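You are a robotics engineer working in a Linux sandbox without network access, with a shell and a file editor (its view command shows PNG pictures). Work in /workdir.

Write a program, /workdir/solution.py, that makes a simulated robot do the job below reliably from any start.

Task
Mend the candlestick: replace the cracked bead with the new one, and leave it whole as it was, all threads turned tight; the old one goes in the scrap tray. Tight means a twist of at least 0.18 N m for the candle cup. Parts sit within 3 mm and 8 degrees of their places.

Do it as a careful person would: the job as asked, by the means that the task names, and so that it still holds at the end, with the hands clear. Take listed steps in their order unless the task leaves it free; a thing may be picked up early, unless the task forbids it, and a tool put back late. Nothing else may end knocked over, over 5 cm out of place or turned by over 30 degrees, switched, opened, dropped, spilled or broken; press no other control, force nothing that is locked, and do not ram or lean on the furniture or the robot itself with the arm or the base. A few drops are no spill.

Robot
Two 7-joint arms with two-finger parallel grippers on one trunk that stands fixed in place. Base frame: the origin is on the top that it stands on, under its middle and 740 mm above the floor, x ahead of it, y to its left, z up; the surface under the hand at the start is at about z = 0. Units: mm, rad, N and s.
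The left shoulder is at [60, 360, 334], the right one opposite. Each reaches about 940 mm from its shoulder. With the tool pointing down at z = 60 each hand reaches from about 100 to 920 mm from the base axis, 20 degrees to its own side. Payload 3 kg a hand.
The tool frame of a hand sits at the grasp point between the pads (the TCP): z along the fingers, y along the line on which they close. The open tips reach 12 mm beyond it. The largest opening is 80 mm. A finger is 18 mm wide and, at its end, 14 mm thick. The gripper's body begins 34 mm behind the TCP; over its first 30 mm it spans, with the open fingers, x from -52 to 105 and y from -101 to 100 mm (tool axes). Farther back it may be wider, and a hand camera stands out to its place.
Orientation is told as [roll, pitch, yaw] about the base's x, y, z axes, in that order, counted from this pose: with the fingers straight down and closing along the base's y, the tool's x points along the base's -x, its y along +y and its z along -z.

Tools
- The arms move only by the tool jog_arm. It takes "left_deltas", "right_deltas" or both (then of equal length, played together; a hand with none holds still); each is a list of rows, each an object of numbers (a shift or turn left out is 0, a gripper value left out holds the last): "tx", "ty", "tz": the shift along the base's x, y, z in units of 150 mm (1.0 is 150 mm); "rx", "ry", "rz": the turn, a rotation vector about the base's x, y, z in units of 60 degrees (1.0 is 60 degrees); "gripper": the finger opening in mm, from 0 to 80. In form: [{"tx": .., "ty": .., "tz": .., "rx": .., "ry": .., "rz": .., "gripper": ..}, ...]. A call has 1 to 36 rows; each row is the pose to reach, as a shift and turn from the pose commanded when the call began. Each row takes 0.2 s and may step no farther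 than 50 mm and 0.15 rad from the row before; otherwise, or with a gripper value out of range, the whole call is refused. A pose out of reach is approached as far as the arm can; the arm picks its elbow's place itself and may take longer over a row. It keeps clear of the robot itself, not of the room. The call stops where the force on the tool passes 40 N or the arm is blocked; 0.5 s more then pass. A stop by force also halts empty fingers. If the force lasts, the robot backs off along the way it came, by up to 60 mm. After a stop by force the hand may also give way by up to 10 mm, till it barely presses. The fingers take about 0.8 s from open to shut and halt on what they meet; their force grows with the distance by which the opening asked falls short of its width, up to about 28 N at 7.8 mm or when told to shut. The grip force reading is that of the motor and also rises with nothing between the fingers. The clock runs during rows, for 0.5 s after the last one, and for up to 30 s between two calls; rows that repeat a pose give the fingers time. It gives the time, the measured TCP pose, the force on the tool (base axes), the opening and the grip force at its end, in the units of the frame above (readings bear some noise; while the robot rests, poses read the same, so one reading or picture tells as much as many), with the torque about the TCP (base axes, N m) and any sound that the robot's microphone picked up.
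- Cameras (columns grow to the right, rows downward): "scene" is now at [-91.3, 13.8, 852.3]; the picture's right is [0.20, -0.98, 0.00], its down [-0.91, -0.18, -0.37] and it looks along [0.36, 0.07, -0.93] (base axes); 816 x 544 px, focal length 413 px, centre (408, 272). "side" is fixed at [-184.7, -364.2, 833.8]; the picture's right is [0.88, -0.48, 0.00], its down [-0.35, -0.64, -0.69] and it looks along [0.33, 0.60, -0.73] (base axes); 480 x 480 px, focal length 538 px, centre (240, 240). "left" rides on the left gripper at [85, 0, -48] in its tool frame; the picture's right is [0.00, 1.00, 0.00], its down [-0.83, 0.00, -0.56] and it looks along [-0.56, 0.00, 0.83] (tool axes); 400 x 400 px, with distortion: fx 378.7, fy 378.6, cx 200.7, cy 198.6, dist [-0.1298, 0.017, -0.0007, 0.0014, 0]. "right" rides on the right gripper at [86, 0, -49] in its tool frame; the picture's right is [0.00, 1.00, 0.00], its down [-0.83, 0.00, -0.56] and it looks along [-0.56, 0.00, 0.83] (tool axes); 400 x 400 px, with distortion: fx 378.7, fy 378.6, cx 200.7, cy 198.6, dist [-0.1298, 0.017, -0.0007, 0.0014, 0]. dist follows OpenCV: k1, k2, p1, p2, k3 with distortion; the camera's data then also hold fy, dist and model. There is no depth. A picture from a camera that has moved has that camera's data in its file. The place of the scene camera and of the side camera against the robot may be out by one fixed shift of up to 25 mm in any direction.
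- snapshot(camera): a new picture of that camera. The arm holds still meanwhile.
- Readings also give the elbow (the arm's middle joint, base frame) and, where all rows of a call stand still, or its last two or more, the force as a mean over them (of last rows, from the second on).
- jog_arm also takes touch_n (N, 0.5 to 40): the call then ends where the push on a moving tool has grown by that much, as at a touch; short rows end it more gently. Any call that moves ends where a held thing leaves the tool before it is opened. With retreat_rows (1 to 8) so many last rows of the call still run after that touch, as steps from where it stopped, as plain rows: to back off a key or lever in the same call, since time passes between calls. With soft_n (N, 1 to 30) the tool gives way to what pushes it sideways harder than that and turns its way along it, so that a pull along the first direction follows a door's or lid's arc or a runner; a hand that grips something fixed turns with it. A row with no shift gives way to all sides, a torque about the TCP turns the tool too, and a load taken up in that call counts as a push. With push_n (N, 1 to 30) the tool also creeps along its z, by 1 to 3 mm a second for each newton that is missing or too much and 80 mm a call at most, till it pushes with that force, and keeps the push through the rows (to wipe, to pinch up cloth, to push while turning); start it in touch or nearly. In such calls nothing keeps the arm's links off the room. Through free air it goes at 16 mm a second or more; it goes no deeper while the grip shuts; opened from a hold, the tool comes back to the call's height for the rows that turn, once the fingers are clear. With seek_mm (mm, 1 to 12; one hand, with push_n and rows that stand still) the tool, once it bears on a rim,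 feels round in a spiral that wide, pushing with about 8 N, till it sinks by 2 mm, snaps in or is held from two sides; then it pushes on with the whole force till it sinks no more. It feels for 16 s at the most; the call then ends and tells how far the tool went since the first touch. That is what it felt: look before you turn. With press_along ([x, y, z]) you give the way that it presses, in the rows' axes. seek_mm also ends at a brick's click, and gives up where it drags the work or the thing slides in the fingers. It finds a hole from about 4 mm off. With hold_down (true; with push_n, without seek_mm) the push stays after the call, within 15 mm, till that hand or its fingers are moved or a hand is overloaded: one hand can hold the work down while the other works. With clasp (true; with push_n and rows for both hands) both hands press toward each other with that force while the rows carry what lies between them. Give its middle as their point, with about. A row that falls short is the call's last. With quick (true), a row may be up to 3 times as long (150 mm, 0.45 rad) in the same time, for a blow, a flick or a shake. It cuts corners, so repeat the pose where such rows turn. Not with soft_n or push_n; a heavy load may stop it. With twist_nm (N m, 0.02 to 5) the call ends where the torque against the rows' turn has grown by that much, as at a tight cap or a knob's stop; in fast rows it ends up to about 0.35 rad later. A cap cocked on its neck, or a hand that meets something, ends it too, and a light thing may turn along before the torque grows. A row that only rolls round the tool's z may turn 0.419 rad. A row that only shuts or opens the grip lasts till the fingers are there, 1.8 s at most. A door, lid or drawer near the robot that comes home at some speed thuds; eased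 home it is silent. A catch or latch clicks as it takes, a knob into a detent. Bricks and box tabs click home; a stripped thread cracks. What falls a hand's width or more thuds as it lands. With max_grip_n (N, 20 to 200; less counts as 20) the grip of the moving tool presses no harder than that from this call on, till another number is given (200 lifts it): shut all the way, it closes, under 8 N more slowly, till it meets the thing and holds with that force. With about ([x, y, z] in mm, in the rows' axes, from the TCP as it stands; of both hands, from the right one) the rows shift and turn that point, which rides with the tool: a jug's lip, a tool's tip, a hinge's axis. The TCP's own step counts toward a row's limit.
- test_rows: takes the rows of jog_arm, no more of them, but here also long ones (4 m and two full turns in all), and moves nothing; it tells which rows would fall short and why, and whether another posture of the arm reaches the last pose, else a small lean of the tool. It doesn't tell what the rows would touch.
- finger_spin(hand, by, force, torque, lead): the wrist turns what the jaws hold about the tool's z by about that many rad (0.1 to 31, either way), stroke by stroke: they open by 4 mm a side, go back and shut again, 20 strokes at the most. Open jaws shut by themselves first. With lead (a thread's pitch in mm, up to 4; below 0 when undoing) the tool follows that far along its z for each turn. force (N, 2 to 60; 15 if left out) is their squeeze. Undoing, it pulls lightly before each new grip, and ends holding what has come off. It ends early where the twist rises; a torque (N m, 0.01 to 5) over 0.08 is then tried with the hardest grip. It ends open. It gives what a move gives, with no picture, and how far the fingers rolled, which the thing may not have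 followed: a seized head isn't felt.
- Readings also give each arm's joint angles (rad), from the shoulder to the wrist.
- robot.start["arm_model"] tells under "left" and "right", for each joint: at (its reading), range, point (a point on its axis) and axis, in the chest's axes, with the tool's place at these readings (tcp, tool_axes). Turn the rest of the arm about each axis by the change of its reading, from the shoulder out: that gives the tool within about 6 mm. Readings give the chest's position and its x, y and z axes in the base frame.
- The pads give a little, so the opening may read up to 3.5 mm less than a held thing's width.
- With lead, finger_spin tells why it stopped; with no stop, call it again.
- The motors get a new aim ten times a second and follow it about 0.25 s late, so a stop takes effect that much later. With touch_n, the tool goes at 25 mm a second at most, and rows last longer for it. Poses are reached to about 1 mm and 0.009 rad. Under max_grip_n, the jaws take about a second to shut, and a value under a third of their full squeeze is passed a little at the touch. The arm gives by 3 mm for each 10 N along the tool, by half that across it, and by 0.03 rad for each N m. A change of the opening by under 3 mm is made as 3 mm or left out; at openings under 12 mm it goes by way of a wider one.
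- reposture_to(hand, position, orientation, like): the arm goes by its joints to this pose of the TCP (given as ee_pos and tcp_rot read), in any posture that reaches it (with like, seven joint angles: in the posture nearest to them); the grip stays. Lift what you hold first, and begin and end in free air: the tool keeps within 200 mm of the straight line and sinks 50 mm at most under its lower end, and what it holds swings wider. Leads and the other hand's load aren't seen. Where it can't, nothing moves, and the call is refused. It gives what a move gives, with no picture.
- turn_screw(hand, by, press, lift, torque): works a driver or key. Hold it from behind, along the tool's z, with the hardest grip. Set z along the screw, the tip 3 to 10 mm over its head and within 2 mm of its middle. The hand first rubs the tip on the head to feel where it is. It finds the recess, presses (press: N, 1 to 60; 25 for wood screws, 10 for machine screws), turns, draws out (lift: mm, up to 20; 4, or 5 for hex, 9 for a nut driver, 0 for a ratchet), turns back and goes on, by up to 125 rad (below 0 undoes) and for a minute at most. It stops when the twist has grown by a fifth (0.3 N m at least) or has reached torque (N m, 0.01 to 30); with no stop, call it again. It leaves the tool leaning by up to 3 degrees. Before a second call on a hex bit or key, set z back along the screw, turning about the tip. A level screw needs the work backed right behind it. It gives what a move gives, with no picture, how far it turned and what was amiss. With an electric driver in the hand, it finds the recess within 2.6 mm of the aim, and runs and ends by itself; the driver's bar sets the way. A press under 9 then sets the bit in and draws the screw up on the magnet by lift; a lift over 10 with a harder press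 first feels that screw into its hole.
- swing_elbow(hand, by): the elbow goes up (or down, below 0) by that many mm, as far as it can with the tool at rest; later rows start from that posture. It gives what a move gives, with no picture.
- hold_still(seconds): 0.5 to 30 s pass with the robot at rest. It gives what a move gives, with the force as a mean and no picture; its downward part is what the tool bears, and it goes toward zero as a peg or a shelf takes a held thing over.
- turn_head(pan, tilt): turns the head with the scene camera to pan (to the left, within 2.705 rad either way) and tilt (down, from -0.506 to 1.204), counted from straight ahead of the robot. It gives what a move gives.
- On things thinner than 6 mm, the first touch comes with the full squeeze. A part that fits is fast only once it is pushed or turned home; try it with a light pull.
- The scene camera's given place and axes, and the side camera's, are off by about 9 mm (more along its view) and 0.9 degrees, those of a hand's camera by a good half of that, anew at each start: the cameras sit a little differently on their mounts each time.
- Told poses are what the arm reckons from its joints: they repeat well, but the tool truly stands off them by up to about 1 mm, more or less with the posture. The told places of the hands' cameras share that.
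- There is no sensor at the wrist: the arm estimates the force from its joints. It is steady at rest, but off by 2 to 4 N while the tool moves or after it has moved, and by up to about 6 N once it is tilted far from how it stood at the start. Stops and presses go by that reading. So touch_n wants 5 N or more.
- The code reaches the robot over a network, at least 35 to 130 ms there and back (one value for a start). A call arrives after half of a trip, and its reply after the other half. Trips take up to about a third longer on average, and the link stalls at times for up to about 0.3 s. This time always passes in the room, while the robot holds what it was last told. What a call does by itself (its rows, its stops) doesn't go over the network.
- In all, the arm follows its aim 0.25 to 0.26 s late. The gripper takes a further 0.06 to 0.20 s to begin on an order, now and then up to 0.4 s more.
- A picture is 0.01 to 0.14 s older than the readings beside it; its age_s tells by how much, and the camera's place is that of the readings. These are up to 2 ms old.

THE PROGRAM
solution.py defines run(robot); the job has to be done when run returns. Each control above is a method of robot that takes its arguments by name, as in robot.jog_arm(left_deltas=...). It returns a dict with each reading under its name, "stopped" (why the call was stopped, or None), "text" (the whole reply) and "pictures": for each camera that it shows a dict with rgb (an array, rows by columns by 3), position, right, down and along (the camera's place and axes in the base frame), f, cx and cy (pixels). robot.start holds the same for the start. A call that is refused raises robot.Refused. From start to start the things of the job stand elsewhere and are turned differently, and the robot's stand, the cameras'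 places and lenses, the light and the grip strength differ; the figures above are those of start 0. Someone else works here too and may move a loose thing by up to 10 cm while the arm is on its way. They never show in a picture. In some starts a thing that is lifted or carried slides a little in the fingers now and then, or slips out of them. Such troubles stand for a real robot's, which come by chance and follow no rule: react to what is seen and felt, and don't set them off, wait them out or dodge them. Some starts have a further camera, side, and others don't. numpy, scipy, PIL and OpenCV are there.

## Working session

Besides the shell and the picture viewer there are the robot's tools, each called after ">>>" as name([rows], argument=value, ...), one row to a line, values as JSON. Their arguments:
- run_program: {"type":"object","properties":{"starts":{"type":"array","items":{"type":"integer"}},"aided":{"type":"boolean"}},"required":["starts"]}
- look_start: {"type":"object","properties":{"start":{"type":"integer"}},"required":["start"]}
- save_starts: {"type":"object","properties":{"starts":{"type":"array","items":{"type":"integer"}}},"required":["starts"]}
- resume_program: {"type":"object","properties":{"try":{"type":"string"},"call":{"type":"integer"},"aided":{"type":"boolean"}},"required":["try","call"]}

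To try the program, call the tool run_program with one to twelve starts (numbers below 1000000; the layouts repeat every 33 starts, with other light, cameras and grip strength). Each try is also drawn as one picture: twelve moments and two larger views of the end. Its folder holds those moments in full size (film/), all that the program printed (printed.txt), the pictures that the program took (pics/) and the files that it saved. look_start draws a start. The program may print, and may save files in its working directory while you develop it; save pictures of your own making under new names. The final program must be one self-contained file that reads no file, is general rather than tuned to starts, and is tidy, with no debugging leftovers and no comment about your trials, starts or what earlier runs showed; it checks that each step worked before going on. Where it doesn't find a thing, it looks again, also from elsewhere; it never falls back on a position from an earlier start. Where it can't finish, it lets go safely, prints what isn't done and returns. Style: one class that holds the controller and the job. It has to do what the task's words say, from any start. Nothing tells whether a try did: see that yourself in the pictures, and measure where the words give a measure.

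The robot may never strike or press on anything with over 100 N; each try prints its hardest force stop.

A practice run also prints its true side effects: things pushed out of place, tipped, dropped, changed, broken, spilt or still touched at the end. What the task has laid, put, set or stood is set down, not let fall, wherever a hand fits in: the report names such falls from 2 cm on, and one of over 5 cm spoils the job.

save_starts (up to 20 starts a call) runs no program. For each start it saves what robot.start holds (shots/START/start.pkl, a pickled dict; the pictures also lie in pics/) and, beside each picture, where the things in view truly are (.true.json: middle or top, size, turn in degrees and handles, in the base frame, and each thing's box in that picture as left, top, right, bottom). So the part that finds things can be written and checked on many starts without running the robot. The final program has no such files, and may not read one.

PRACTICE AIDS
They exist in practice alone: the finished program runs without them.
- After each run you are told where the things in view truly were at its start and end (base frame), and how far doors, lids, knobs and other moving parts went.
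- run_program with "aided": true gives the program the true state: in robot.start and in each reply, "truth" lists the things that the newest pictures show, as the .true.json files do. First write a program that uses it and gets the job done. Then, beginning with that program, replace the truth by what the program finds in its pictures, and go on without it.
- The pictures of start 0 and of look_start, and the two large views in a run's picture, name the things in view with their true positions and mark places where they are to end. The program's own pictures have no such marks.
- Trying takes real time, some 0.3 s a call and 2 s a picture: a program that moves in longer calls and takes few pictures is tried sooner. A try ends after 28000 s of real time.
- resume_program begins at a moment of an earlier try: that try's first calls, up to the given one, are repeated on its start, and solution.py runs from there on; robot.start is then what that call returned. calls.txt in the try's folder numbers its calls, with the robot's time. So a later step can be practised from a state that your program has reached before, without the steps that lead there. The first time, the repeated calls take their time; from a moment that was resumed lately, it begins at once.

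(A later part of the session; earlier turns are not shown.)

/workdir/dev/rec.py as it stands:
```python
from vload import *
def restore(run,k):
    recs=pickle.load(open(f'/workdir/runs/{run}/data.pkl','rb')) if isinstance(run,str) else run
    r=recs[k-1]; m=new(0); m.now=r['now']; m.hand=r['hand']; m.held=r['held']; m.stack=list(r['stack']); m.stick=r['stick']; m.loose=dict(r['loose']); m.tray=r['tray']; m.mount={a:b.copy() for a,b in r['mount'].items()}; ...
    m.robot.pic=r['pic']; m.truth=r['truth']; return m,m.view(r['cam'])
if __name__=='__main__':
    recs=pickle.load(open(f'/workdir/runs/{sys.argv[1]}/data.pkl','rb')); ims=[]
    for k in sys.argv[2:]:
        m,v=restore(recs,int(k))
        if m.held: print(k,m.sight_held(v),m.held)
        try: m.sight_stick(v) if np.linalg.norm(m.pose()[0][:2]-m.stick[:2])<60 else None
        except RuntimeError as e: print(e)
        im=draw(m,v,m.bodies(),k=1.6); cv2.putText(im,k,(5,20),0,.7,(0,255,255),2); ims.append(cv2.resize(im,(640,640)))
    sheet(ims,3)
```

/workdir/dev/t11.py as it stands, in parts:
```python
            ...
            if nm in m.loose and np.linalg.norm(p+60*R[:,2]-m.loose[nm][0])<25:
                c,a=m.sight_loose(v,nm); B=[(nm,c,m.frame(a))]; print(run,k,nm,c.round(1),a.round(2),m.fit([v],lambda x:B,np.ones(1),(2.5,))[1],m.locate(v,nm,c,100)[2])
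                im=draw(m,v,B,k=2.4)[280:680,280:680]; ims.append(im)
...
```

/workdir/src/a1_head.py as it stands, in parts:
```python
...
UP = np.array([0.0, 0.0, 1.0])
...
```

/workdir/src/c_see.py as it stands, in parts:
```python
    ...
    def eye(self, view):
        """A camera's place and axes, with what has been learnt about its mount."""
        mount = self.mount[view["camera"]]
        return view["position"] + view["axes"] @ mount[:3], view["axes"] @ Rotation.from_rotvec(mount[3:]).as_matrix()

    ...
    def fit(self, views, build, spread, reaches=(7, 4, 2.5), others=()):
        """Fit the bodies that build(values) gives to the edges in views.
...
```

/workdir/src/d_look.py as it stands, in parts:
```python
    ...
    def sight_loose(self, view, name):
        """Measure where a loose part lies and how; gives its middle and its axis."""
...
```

View /workdir/view/m.png

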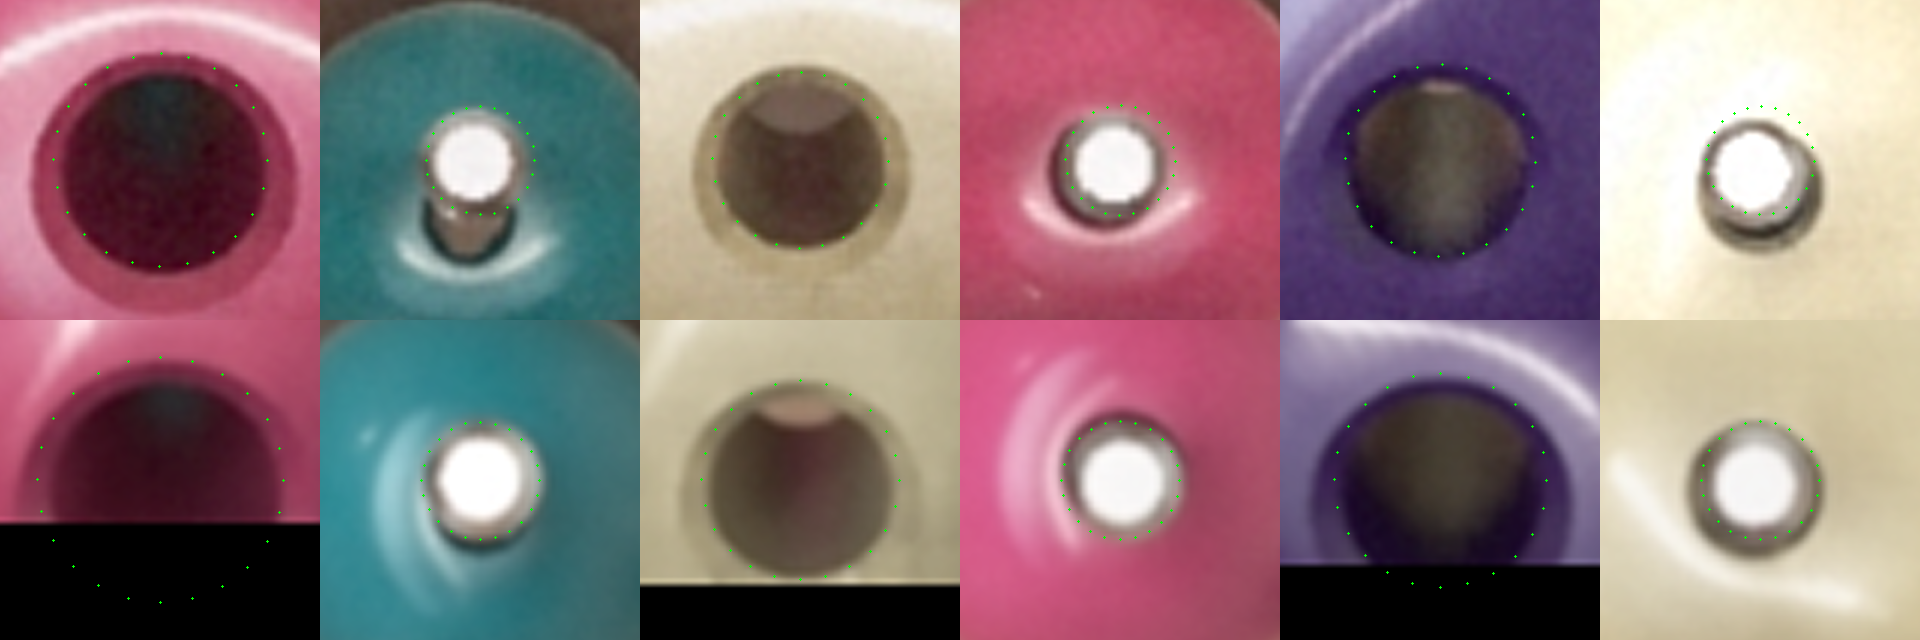

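```bash
cd /workdir/dev; python3 - <<'E'
s=open('t11.py').read()
s=s.replace("c,a=m.sight_loose(v,nm); B=","c=m.loose[nm][0]; a=UP; c=c+[*m.fit([v],lambda x:[(nm,c+[*x,0],np.eye(3))],np.ones(2)*5,(20,10,5,2.5))[0],0]; B=")
open('t11.py','w').write(s)
E
python3 t11.py 016_start0 016_start5 016_start22; wc -l ../src/*
```

```text
016_start0 9 cup [273.4  -1.8  20. ] [0. 0. 1.] [1.] 0.5502241912948536
016_start0 12 small [149.3  29.9  13. ] [0. 0. 1.] [0.8255814] 0.766167236953289
016_start0 27 small [149.1  30.   13. ] [0. 0. 1.] [0.81395349] 0.7579301123082675
016_start0 32 cup [274.1  -1.9  20. ] [0. 0. 1.] [0.96638655] 0.5623292692588072
016_start5 9 cup [ 240.  -151.4   20. ] [0. 0. 1.] [0.90839695] 0.5804744886686065
016_start5 12 small [300.4 180.9  13. ] [0. 0. 1.] [0.66666667] 0.8540311224236309
016_start5 25 small [302.8 180.8  16.7] [0. 0. 1.] [0.55434783] 0.865100799457432
016_start5 26 small [301. 181.  13.] [0. 0. 1.] [0.86666667] 0.9559789636526626
016_start5 31 cup [ 239.8 -151.    20. ] [0. 0. 1.] [0.91538462] 0.5701859730498917
016_start22 9 cup [300.7  60.8  20. ] [0. 0. 1.] [1.] 0.592500723600066
016_start22 14 small [150.4  62.   13. ] [0. 0. 1.] [0.85227273] 0.8655141839519624
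2 [ 385.52830959 -255.58836992   20.        ] 0.7456110236414136 [ 0.3323362 -0.7874994] 96.96304
13 [ 447.32495271 -199.55050835   20.        ] 0.7480705207761169 [ 0.27683738 -0.8356701 ] 76.145836
16 [381.2887012  -66.21246649  20.        ] 0.7850513128878731 [ 0.2971374 -0.8108652] 79.7396
29 [441.6706413   -9.49419509  20.        ] 0.782409460662926 [ 0.34622058 -0.8337746 ] 94.51713
36 [443.663061   -42.82217378  20.        ] 0.7952124520842232 [ 0.3262006 -0.8255231] 86.9365
   73 ../src/a1_head.py
   25 ../src/a2_shapes.py
  316 ../src/b_plan.py
  244 ../src/c_see.py
  180 ../src/d_look.py
  358 ../src/e_job.py
 1196 total
```

View /workdir/view/m.png

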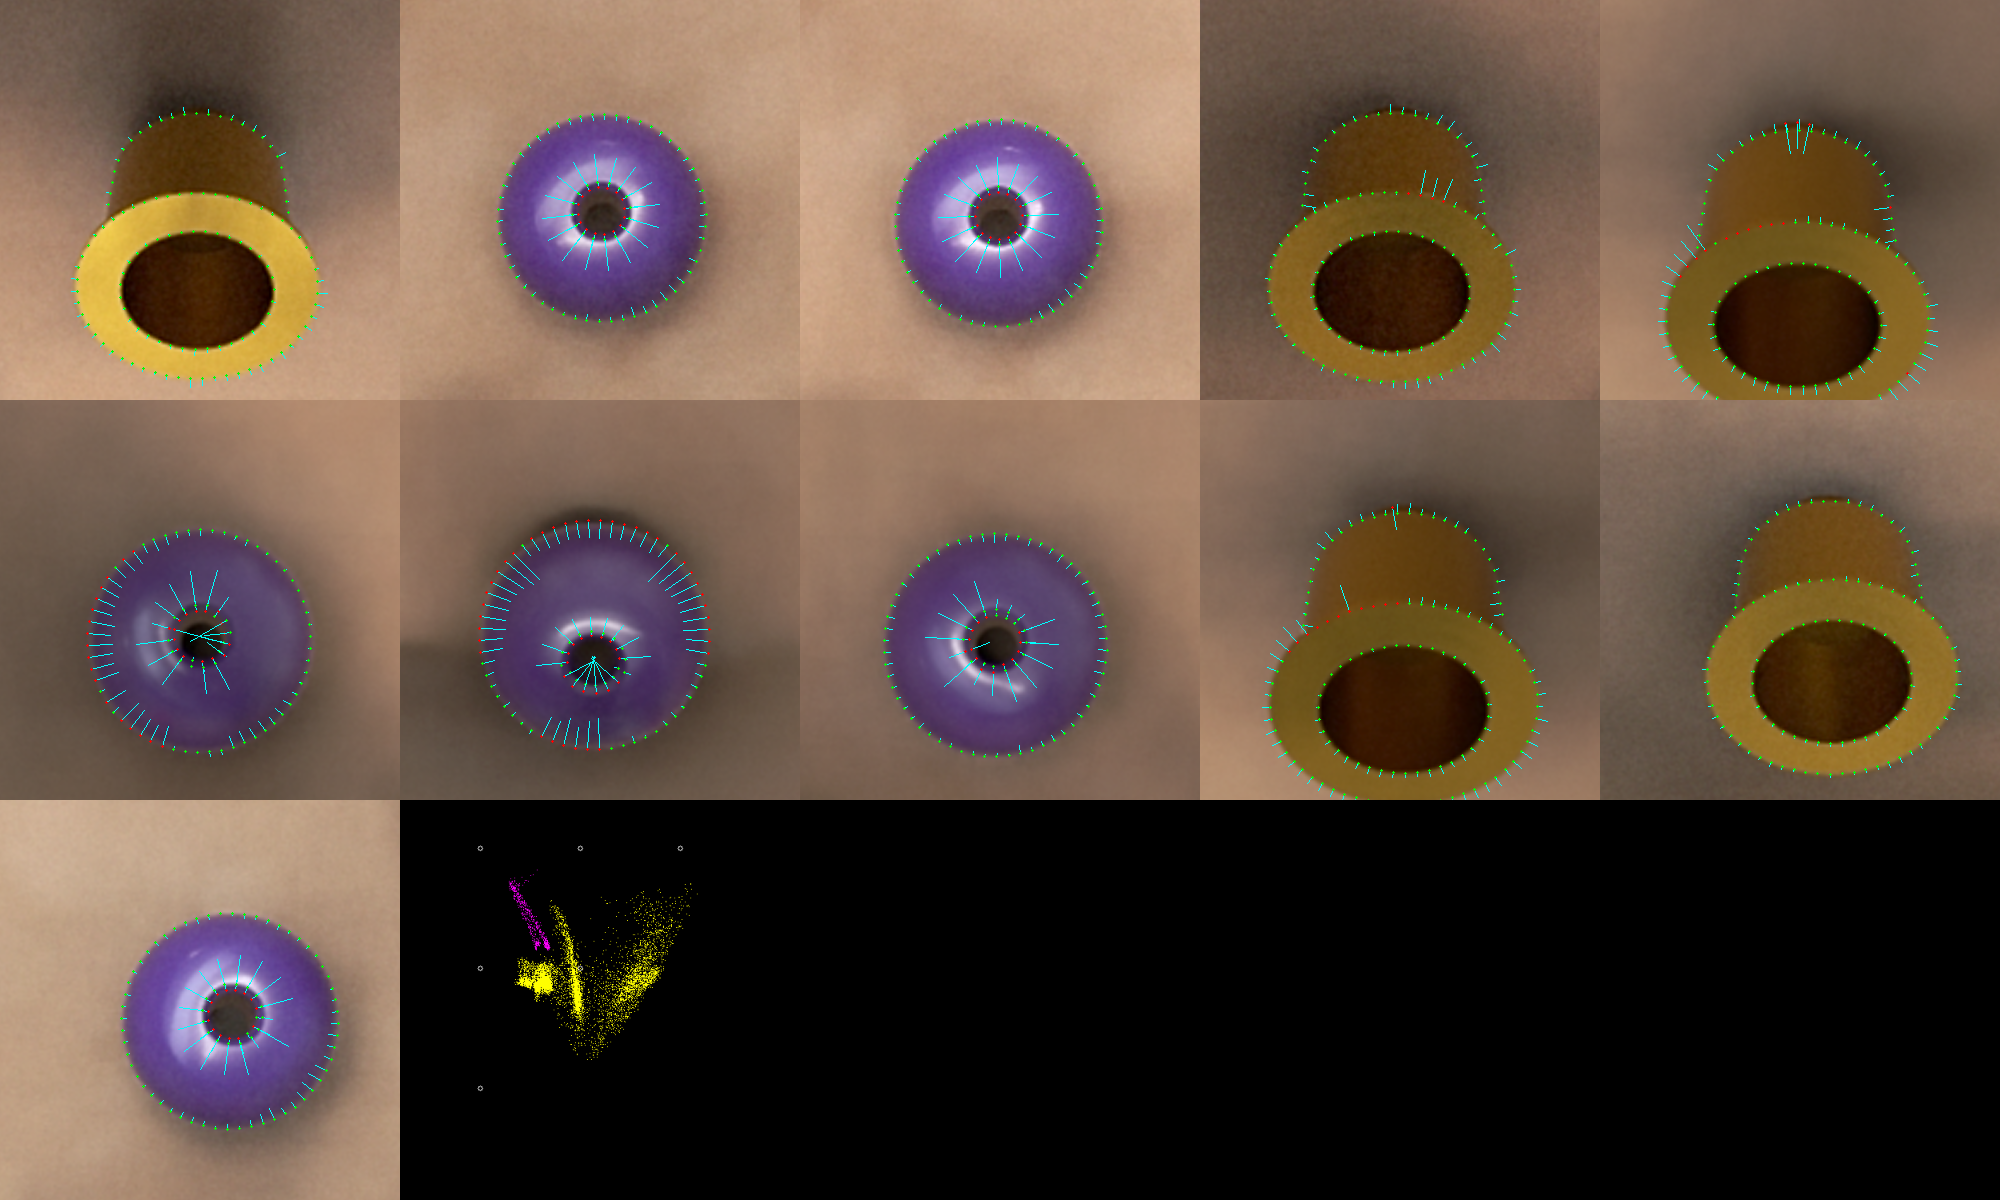

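```bash
cd /workdir && wc -l src/*.py && cat src/a1_head.py src/a2_shapes.py src/b_plan.py
```

```text
   73 src/a1_head.py
   25 src/a2_shapes.py
  316 src/b_plan.py
  244 src/c_see.py
  180 src/d_look.py
  358 src/e_job.py
 1196 total
"""Mend the candlestick: swap its cracked bead for the new one and screw the cup tight again.

Lengths are in mm and angles in rad, in the robot's base frame unless said otherwise.
"""
import math

import cv2
import numpy as np
from scipy.optimize import least_squares
from scipy.spatial.distance import cdist
from scipy.spatial.transform import Rotation

HANDS = ("right", "left")
UP = np.array([0.0, 0.0, 1.0])
DOWN = np.diag([-1.0, 1.0, -1.0])

# The arms: joints turn about z and y in turn, each a link's offset from the one before.
SHOULDER = {"left": np.array([60.0, 360, 334]), "right": np.array([60.0, -360, 334])}
SENSE = {"left": np.array([-1.0, 1, -1, 1, -1, 1, -1]), "right": np.ones(7)}
LINKS = np.array([[0, 0, 0], [0, 0, 0], [0, 0, 0], [82.5, 0, 316], [-82.5, 0, 384], [0, 0, 0], [-88, 0, 207]])
EFFORT = np.array([1.0, 1.5, 1.0, 1.5, 0.6, 0.6, 0.35])

# Balls that cover an arm (link, x, y, z, radius) and a hand (x, y, z, radius in the tool frame).
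ARM = np.array([
    (0, 0, -75, 0, 58), (0, 0, -30, -40, 60), (1, 0, 75, 0, 58), (1, 0, 30, 50, 60), (1, 0, 0, 130, 58),
    (1, 0, 0, 200, 58), (2, 0, 0, 250, 55), (2, 45, 30, 290, 55), (2, 82, 55, 316, 56),
    (3, 0, -55, 0, 56), (3, -45, -30, 35, 55), (3, -82, 0, 75, 57), (4, 0, 0, -240, 57), (4, 0, 35, -185, 50),
    (4, 0, 75, -135, 38), (4, 0, 85, -90, 38), (4, 0, 88, -50, 40), (4, 0, 82, 0, 50), (4, 0, 30, 0, 50),
    (5, 0, 0, 0, 48), (5, -45, 0, 0, 48), (5, -88, 0, -32, 50), (5, -88, 0, 20, 46), (6, 0, 0, -137, 46)])
PALM = np.array(
    [(0, y, -50, 17) for y in (-86, -58, -29, 0, 29, 58, 86)] + [(0, y, -80, 21) for y in (-81, -41, 0, 41, 81)]
    + [(0, 0, -105, 32), (-40, 0, -58, 16), (-40, 0, -76, 16), (42, 0, -85, 9), (60, 0, -77, 9)]
    + [(x, 0, z, 14) for x in (82, 96) for z in (-52, -69)], float)
FINGER = np.array([(0, 7, 3, 9), (0, 9, -11, 12), (0, 12, -25, 14)], float)

# Upright prisms (x, y, yaw, half length, half width, rounding, foot, top): the robot's stand and
# mast, and the bounds of the room that the arms keep to.
FIXED = np.array(
    [(0, 0, 0, 0, 0, 50, 0, 46), (0, 0, 0, 0, 0, 42, 46, 92), (-21, 0, 0, 90, 20, 6, 91, 106),
     (1550, 0, 0, 1000, 2000, 0, 0, 2000), (-1290, 0, 0, 1000, 2000, 0, 0, 2000), (-1110, 0, 0, 1000, 2000, 0, 0, 290)]
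    + [prism for side in (-1, 1) for prism in (
        (19, 360 * side, 0, 83, 65, 30, 0, 25), (25, 360 * side, 0, 45, 15, 62, 0, 140),
        (60, 360 * side, 0, 0, 0, 62, 0, 270), (0, 1520 * side, 0, 2000, 1000, 0, 0, 220))])
MAST = np.array([(-8 - 152 * t, 0, 110 + 740 * t, 24) for t in np.linspace(0, 1, 24)] + [(-140, 0, 860, 110)])

# What the arms keep above until the table has been seen.
UNSEEN = (380, 0, 0, 230, 520, 0, 0, 270)

# The hand's camera and its line of sight, in the tool frame.
LENS, SIGHT = np.array([86.0, 0, -49]), np.array([-0.56, 0, 0.83])

# The parts: radius, height, height of the middle on the whole candlestick, width between the
# fingers, where the middle lies in the tool frame when held, and the lean of the tool that keeps
# the palm clear of the rod.
PARTS = {
    "large": dict(radius=23, height=42, seat=51),
    "cracked": dict(radius=20, height=36, seat=90, width=40, hold=(2, 0, 1.5), lean=0.7),
    "new": dict(radius=20, height=36, seat=90, width=40, hold=(4, 0, 3), lean=0.7),
    "flat": dict(radius=22, height=19, seat=117.5, width=44, hold=(0, 0, 0), lean=0.7),
    "small": dict(radius=17, height=26, seat=140, width=34, hold=(2, 0, 1.5), lean=0.7),
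    "cup": dict(radius=18, height=40, seat=173, width=30, hold=(0, 0, 6), lean=0.0),
}
NAMES = {"stick": "the candlestick", "tray": "the scrap tray", "cup": "the candle cup",
         **{name: f"the {name} bead" for name in ("cracked", "new", "flat", "small")}}
FOUND = ("large", "cracked", "flat", "small", "cup")
MENDED = ("large", "new", "flat", "small", "cup")
ROD_TOP = 162
THREAD = 3
TRAY = (60, 50, 24, 4)
LEAFLET = (210, 96, 265)
MIDDLE = np.array([170.0, 0, 0])
YAWS = np.arange(24) * np.pi / 12
BACK_OFF = 60
# Shapes as convex pieces turned on a lathe (radius and height about the middle), and the rings
# on their ends (radius, height, shade inside, least cosine of the view from which they show).
SHAPES = {name: [[(PARTS[name]["radius"] * math.cos(a), PARTS[name]["height"] / 2 * math.sin(a) / math.sin(arc))
                  for a in np.linspace(-arc, arc, 21)]]
          for name, arc in dict(large=1.15, cracked=1.12, new=1.12, flat=1.0, small=0.96).items()}
SHAPES["cup"] = [[(9.5, -20), (9.5, -14)], [(9.5, -14), (15, -8), (15, 16)], [(15, 16), (18, 20)]]
SHAPES["foot"] = [[(51, 0), (52, 2), (52, 11), (47, 16)]]
RINGS = {name: [(radius, end * (part["height"] / 2 - depth), None, 0.4) for end in (1, -1)
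                for radius, depth in ((3.55, 0.7), (4.35, 0))] for name, part in PARTS.items()}
RINGS["cup"] = [(11.5, 20, "dark", 0.25)]
RINGS["rod"] = [(2.2, ROD_TOP, "bright", 0.97)]

# Colours as stretches in the plane of log(red / green) and log(blue / green), and their spread.
TABLE_COLOUR = np.array([0.265, -0.225])
COLOURS = {
    "large": ((-0.45, 0.0), (-1.8, 0.1), 0.17),
    "cracked": ((0.55, 0.25), (1.5, 0.6), 0.13),
    "new": ((0.55, 0.25), (1.5, 0.6), 0.13),
    "flat": ((0.04, -0.16), (0.09, -0.36), 0.055),
    "small": ((0.3, 0.4), (0.55, 1.2), 0.15),
    "cup": ((0.2, -0.7), (0.5, -1.8), 0.2),
    "tray": ((0.7, 0.0), (1.7, -0.2), 0.1),
    "paper": ((0.0, -0.03), (0.04, -0.11), 0.05),
    "table": ((0.26, -0.19), (0.31, -0.26), 0.05),
}

class Mender:
    """Holds the controller (kinematics, planning, moves, vision) and the job."""

    def __init__(self, robot):
        self.robot = robot
        self.now = robot.start
        self.limits = np.array(robot.start["arm_model"]["right"]["range"])
        self.rng = np.random.default_rng(0)
        self.hand = HANDS[0]
        self.cast = {}
        self.mount = {camera: np.zeros(6) for camera in (*HANDS, "scene")}
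        self.overview = None
        self.calibrated = set()
        self.stick = None
        self.tray = None
        self.leaflet = None
        self.stack = list(FOUND)
        self.loose = {}
        self.held = None
        self.lost = []
        self.blanks = []
        self.misses = 0
        self.scrapped = False
        self.tight = False

    # ------------------------------------------------------------------ kinematics

    @staticmethod
    def spin(axis, angle):
        """Rotation matrices about the x, y or z axis (0, 1, 2) for any array of angles."""
        angle = np.asarray(angle, float)
        turn = np.zeros(angle.shape + (3, 3))
        i, j = (axis + 1) % 3, (axis + 2) % 3
        turn[..., axis, axis] = 1
        turn[..., i, i] = turn[..., j, j] = np.cos(angle)
        turn[..., j, i] = np.sin(angle)
        turn[..., i, j] = -np.sin(angle)
        return turn

    def aim(self, yaw, lean):
        """The tool's axes with the fingers down, leant so that the camera rises, then turned."""
        return self.spin(2, yaw) @ self.spin(1, lean) @ DOWN

    def chain(self, joints, hand=None):
        """Places and axes of an arm's seven links; the last is the tool."""
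        hand = hand or self.hand
        joints = np.asarray(joints, float) * SENSE[hand]
        turn = np.broadcast_to(np.eye(3), joints.shape[:-1] + (3, 3))
        place, places, turns = SHOULDER[hand], [], []
        for k in range(7):
            place = place + turn @ LINKS[k]
            turn = turn @ self.spin(1 if k % 2 else 2, joints[..., k])
            places.append(place)
            turns.append(turn)
        return np.stack(places, -2), np.stack(turns, -3)

    def slack(self, joints):
        """How far the postures are from the nearest joint limit."""
        return np.minimum(joints - self.limits[:, 0], self.limits[:, 1] - joints).min(-1)

    def postures(self, place, turn):
        """Postures that reach a pose, one for each of many angles of the last joint."""
        q7 = np.linspace(*self.limits[6], 72) * SENSE[self.hand][6]
        wrist = turn @ self.spin(2, -q7)
        span = place - wrist @ LINKS[6] - SHOULDER[self.hand]
        upper, fore = np.linalg.norm(LINKS[3:5], axis=1)
        straight = math.atan2(LINKS[3, 0], LINKS[3, 2]) - math.atan2(LINKS[4, 0], LINKS[4, 2])
        found = []
        with np.errstate(invalid="ignore", divide="ignore"):
            q4 = straight + np.arccos(((span ** 2).sum(1) - upper ** 2 - fore ** 2) / (2 * upper * fore))
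            in_fore = self.spin(1, -q4) @ LINKS[3] + LINKS[4]
            in_wrist = np.einsum("nij,ni->nj", wrist, span)
            roll = np.arcsin(-in_wrist[:, 1] / in_fore[:, 0])
            for q5 in (roll, np.pi - roll):
                q6 = np.arctan2(in_fore[:, 0] * np.cos(q5), in_fore[:, 2]) - np.arctan2(in_wrist[:, 0], in_wrist[:, 2])
                arm = wrist @ self.spin(1, -q6) @ self.spin(2, -q5) @ self.spin(1, -q4)
                for s in (1, -1):
                    q1, q3 = np.arctan2(s * arm[:, 1, 2], s * arm[:, 0, 2]), np.arctan2(s * arm[:, 2, 1], -s * arm[:, 2, 0])
                    found.append(np.stack([q1, s * np.arccos(arm[:, 2, 2]), q3, q4, q5, q6, q7], 1))
        middle = self.limits.mean(1)
        found = (np.concatenate(found) * SENSE[self.hand] - middle + np.pi) % (2 * np.pi) - np.pi + middle
        return found[self.slack(found) > 0]

    def follow(self, joints, place, turn):
        """The postures in which short straight moves to these poses end."""
        for _ in range(2):
            places, turns = self.chain(joints)
            axes = np.stack([turns[..., k, :, 1 if k % 2 else 2] for k in range(7)], -2) * SENSE[self.hand][:, None]
            rates = np.concatenate([np.cross(axes, places[..., 6:, :] - places) / 300, axes], -1)
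            twist = np.cross(turns[..., 6, :, :], turn, axis=-2).sum(-1) / 2
            error = np.concatenate([(place - places[..., 6, :]) / 300, twist], -1)
            square = np.swapaxes(rates, -1, -2) @ rates + 1e-5 * np.eye(6)
            joints = joints + (rates @ np.linalg.solve(square, error[..., None]))[..., 0]
        return joints

    # ------------------------------------------------------------------ room around the arms

    def obstacles(self, spare=None):
        """Prisms and balls that this arm must keep off; spare names a part that it may touch."""
        prisms = [*FIXED, UNSEEN] if self.overview is None else list(FIXED)
        if self.stick is not None:
            prisms += [(*self.stick[:2], 0, 0, 0, 52, 0, 22), (*self.stick[:2], 0, 0, 0, 30, 0, 30)]
            if spare not in self.stack:
                prisms.append((*self.stick[:2], 0, 0, 0, 3, 0, ROD_TOP))
                for name in self.stack:
                    part = PARTS[name]
                    prisms.append((*self.stick[:2], 0, 0, 0, part["radius"], 0, part["seat"] + part["height"] / 2))
        for name, (centre, _) in self.loose.items():
            if name != spare:
                prisms.append((*centre[:2], 0, 0, 0, PARTS[name]["radius"] + 2, 0, centre[2] + 20))
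        if self.tray is not None:
            (x, y, yaw), (length, width, height, _) = self.tray, TRAY
            for u, v, a, b in ((length - 2, 0, 2, width), (2 - length, 0, 2, width),
                               (0, width - 2, length, 2), (0, 2 - width, length, 2)):
                prisms.append((*([x, y] + self.spin(2, yaw)[:2, :2] @ [u, v]), yaw, a, b, 0, 0, height))
        if self.leaflet is not None:
            length, depth, height = LEAFLET
            prisms += [(*self.leaflet, length, depth * (1 - t), 10, 0, height * (t + 1 / 8) + 8) for t in np.arange(8) / 8]
        other = HANDS[1 - HANDS.index(self.hand)]
        places, turns = self.chain(self.joints(other), other)
        balls = [MAST, self.arm_balls(places, turns), self.hand_balls(places[6], turns[6], 80)]
        return np.array(prisms, np.float32), np.concatenate(balls)

    @staticmethod
    def arm_balls(places, turns):
        link = ARM[:, 0]
        centres = places[..., link, :] + np.einsum("...nij,nj->...ni", turns[..., link, :, :], ARM[:, 1:4])
        return np.concatenate([centres, np.broadcast_to(ARM[:, 4:], centres.shape[:-1] + (1,))], -1)

    @staticmethod
    def hand_balls(place, turn, opening, load=0):
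        """Balls that cover the palm, then the fingers, then a held thing of radius load."""
        finger = FINGER + [0, opening / 2, 0, 0]
        local = np.concatenate([PALM, finger, finger * [1, -1, 1, 1], [(0, 0, 0, load)]])
        centres = place[..., None, :] + local[:, :3] @ np.swapaxes(turn, -1, -2)
        return np.concatenate([centres, np.broadcast_to(local[:, 3:], centres.shape[:-1] + (1,))], -1)

    @staticmethod
    def gaps(balls, obstacles):
        """Each ball's distance from the nearest obstacle."""
        prisms, others = obstacles
        x, y, z = (balls[..., k, None].astype(np.float32) for k in range(3))
        x, y, cos, sin = x - prisms[:, 0], y - prisms[:, 1], np.cos(prisms[:, 2]), np.sin(prisms[:, 2])
        side = np.hypot(np.maximum(abs(x * cos + y * sin) - prisms[:, 3], 0),
                        np.maximum(abs(y * cos - x * sin) - prisms[:, 4], 0)) - prisms[:, 5]
        tall = np.maximum(prisms[:, 6] - z, z - prisms[:, 7])
        solid = np.hypot(np.maximum(side, 0), np.maximum(tall, 0)) + np.minimum(np.maximum(side, tall), 0)
        round_ = (cdist(balls[..., :3].reshape(-1, 3), others[:, :3]) - others[:, 3]).min(1)
        return np.minimum(solid.min(-1), round_.reshape(balls.shape[:-1])) - balls[..., 3]

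    def arm_room(self, joints, obstacles):
        """The least distance of the arm's links from the obstacles, the table and each other."""
        places, turns = self.chain(joints)
        arm = self.arm_balls(places, turns)
        palm = self.hand_balls(places[..., 6, :], turns[..., 6, :, :], 80)[..., :len(PALM), :]
        moving = arm[..., 4:, :]
        room = np.minimum(self.gaps(moving, obstacles), moving[..., 2] - moving[..., 3]).min(-1)
        for near, far, give in ((arm[..., :7, :], arm[..., 14:, :], 0), (arm[..., :7, :], palm, 0),
                                (arm[..., 12:18, :], palm[..., [0, 6, 7, 11, 18, 20], :], 15)):
            between = near[..., :, None, :] - far[..., None, :, :]
            apart = np.linalg.norm(between[..., :3], axis=-1) - near[..., :, None, 3] - far[..., None, :, 3]
            room = np.minimum(room, apart.min((-1, -2)) + give)
        return room

    def free_room(self, joints, obstacles):
        """The least room of a travelling arm, its hand and its load."""
        places, turns = self.chain(joints)
        load = PARTS[self.held[0]]["radius"] + 10 if self.held else 0
        balls = self.hand_balls(places[..., 6, :], turns[..., 6, :, :], self.reading("opening"), load)
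        room = np.minimum(self.gaps(balls, obstacles), balls[..., 2] - balls[..., 3]).min(-1)
        return np.minimum(room, self.arm_room(joints, obstacles))

    # ------------------------------------------------------------------ planning

    def ways(self, places, turns, spare=None, opening=80, extra=0.0, start=None):
        """Rate the ways in which an arm can follow one of several paths of the tool.

        places and turns hold one path to a row, extra a cost for each path. Gives a list of
        (cost, row, first posture), the best first.
        """
        turns = np.broadcast_to(turns, places.shape + (3,))
        obstacles = self.obstacles(spare)
        balls = self.hand_balls(places, turns, opening)[..., :-1, :]
        palm = balls[..., :len(PALM), :]
        room = np.minimum(self.gaps(balls, obstacles).min((1, 2)), (palm[..., 2] - palm[..., 3]).min((1, 2)))
        found = [(row, q) for row in np.flatnonzero(room > 2) for q in self.postures(places[row, 0], turns[row, 0])]
        if not found:
            return []
        rows, first = (np.array(column) for column in zip(*found))
        here = self.joints() if start is None else start
        cost = (np.broadcast_to(extra, room.shape) + 6 / room.clip(2, 40))[rows]
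        cost = cost + 0.5 * np.linalg.norm((first - here) * EFFORT, axis=1) + 0.25 * (first[:, [1, 2, 4]] ** 2).sum(1)
        joints, worst = first, np.zeros(len(rows))
        for k in range(places.shape[1]):
            after = self.follow(joints, places[rows, k], turns[rows, k])
            slack, clear = self.slack(after), self.arm_room(after, obstacles)
            worst = np.maximum(worst, 0.3 / slack.clip(0.01, 0.5) + 40 / clear.clip(1, 70))
            keep = (slack > 0.04) & (clear > 12) & (abs(after - joints)[:, :6].max(1) < 0.35)
            rows, first, cost, joints, worst = rows[keep], first[keep], cost[keep], after[keep], worst[keep]
            if not len(rows):
                return []
        return [(cost[i] + worst[i], rows[i], first[i]) for i in np.argsort(cost + worst)]

    def route(self, goal):
        """Postures that lead in straight lines of the joints, clear of everything, to goal."""
        here, obstacles = self.joints(), self.obstacles()
        ends = self.free_room(np.array([here, goal]), obstacles)
        steps = np.linalg.norm((goal - here) * EFFORT) / 0.03

        def shortfall(knots, count):
            lines = np.concatenate(np.linspace(knots[:, :-1], knots[:, 1:], int(count) + 3), 1)
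            away = np.linalg.norm((lines[..., None, :] - [here, goal]) * EFFORT, axis=-1)
            return ((ends - 2 + 40 * away).min(-1).clip(None, 25) - self.free_room(lines, obstacles)).clip(0)

        if not shortfall(np.array([[here, goal]]), steps).any():
            return [goal]
        for vias in (1, 2, 3):
            best = mean = np.linspace(here, goal, vias + 2)
            spread = np.pad(np.full((vias, 7), 0.2 + 0.1 * vias), ((1, 1), (0, 0)))
            for turn in range(12):
                knots = np.concatenate([[best], mean + spread * self.rng.normal(size=(47,) + mean.shape)])
                knots[:, 1:-1] = knots[:, 1:-1].clip(self.limits[:, 0] + 0.06, self.limits[:, 1] - 0.06)
                short = shortfall(knots, min(steps / 2, 24) / (vias + 1) + 3)
                length = np.linalg.norm(np.diff(knots, axis=1) * EFFORT, axis=2).sum(1)
                elite = knots[np.argsort(length + 0.1 * short.max(1) + 0.3 * short.mean(1))[:8]]
                best, mean, spread = elite[0], elite.mean(0), 0.5 * spread + 0.6 * elite.std(0)
                if turn >= 3 and shortfall(best[None], steps / vias + 10).max() < 1.5:
                    return list(best[1:])
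        return None

    # ------------------------------------------------------------------ moves

    def reading(self, name, hand=None):
        return np.array(self.now[f"{hand or self.hand}_{name}"], float)

    def joints(self, hand=None):
        return self.reading("joint angles", hand)

    def pose(self):
        return self.reading("ee_pos"), Rotation.from_euler("xyz", self.reading("tcp_rot")).as_matrix() @ DOWN

    def jog(self, rows, **limits):
        """Play rows of (shift, turn vector); tells why the call was stopped, if it was."""
        keys = ("tx", "ty", "tz", "rx", "ry", "rz")
        rows = [dict(zip(keys, map(float, (*(shift / 150), *(turn * 3 / math.pi))))) for shift, turn in rows]
        self.now = self.robot.jog_arm(**{self.hand + "_deltas": rows}, **limits)
        return self.now["stopped"]

    def slide(self, place, turn=None, step=25.0, **limits):
        """Move the tool along a straight line, by step mm a row."""
        here, axes = self.pose()
        twist = np.zeros(3) if turn is None else Rotation.from_matrix(turn @ axes.T).as_rotvec()
        count = min(36, math.ceil(max(np.linalg.norm(place - here) / step, np.linalg.norm(twist) / 0.12, 1)))
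        return self.jog([((place - here) * t, twist * t) for t in np.arange(1, count + 1) / count], **limits)

    def roll(self, angle, step, pause=0, **limits):
        """Turn the upright tool about its own axis, anticlockwise as seen from above."""
        count = math.ceil(abs(angle) / step)
        twist = -angle * self.pose()[1][:, 2]
        return self.jog([(np.zeros(3), twist * max(k, 0) / count) for k in range(1 - pause, count + 1)], **limits)

    def settle(self, place, turn, within=0.4):
        """Go to a nearby pose and correct what is missing; tells whether it was reached."""
        for _ in range(4):
            here, axes = self.pose()
            if np.linalg.norm(place - here) < within and Rotation.from_matrix(turn @ axes.T).magnitude() < within / 60:
                break
            if self.slide(place, turn):
                return False
        return np.linalg.norm(place - self.pose()[0]) < within + 1

    def grip(self, opening):
        self.now = self.robot.jog_arm(**{self.hand + "_deltas": [{"gripper": float(opening)}]})

    def travel(self, goal):
        """Take the arm to a posture; tells whether there was a way."""
        for via in self.route(goal) or ():
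            here = self.joints()
            count = math.ceil(abs((via - here) * EFFORT).max() / 0.9)
            for joints in np.linspace(here, via, count + 1)[1:]:
                places, turns = self.chain(joints)
                try:
                    self.now = self.robot.reposture_to(
                        hand=self.hand, position=places[6].tolist(), like=joints.tolist(),
                        orientation=Rotation.from_matrix(turns[6] @ DOWN).as_euler("xyz").tolist())
                except self.robot.Refused:
                    return False
                self.check(not self.now["stopped"], f"the arm was stopped on its way: {self.now['stopped']}")
        return abs(self.joints() - goal).max() < 0.3

    def enter(self, ways):
        """Travel to the start of the best way that can be got to, and give its row."""
        tried = []
        for _, row, joints in ways:
            if len(tried) < 6 and all(abs(joints - other).max() > 0.4 for other in tried):
                if self.travel(joints):
                    return row
                tried.append(joints)
        raise LookupError(f"the {self.hand} arm has no clear way there")

    @staticmethod
    def check(condition, trouble):
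        if not condition:
            raise RuntimeError(trouble)

    def stand_by(self):
        """Hold the hand high at its own side, with the shoulder turned away from the candlestick."""
        side = np.sign(SHOULDER[self.hand][1])
        turns = self.aim(side * np.array([[0.0], [0.4], [0.8]]), 0.0)
        ways = self.ways(np.tile([410.0, 490 * side, 380], (3, 1, 1)), turns)[:200]
        if ways and self.stick is not None:
            shoulder = self.arm_balls(*self.chain([way[2] for way in ways]))[:, :4]
            room = (np.linalg.norm(shoulder[..., :2] - self.stick[:2], axis=-1) - shoulder[..., 3]).min(1)
            ways = [ways[i] for i in np.argsort([way[0] for way in ways] - room.clip(0, 190) / 15)]
        self.enter(ways)
```

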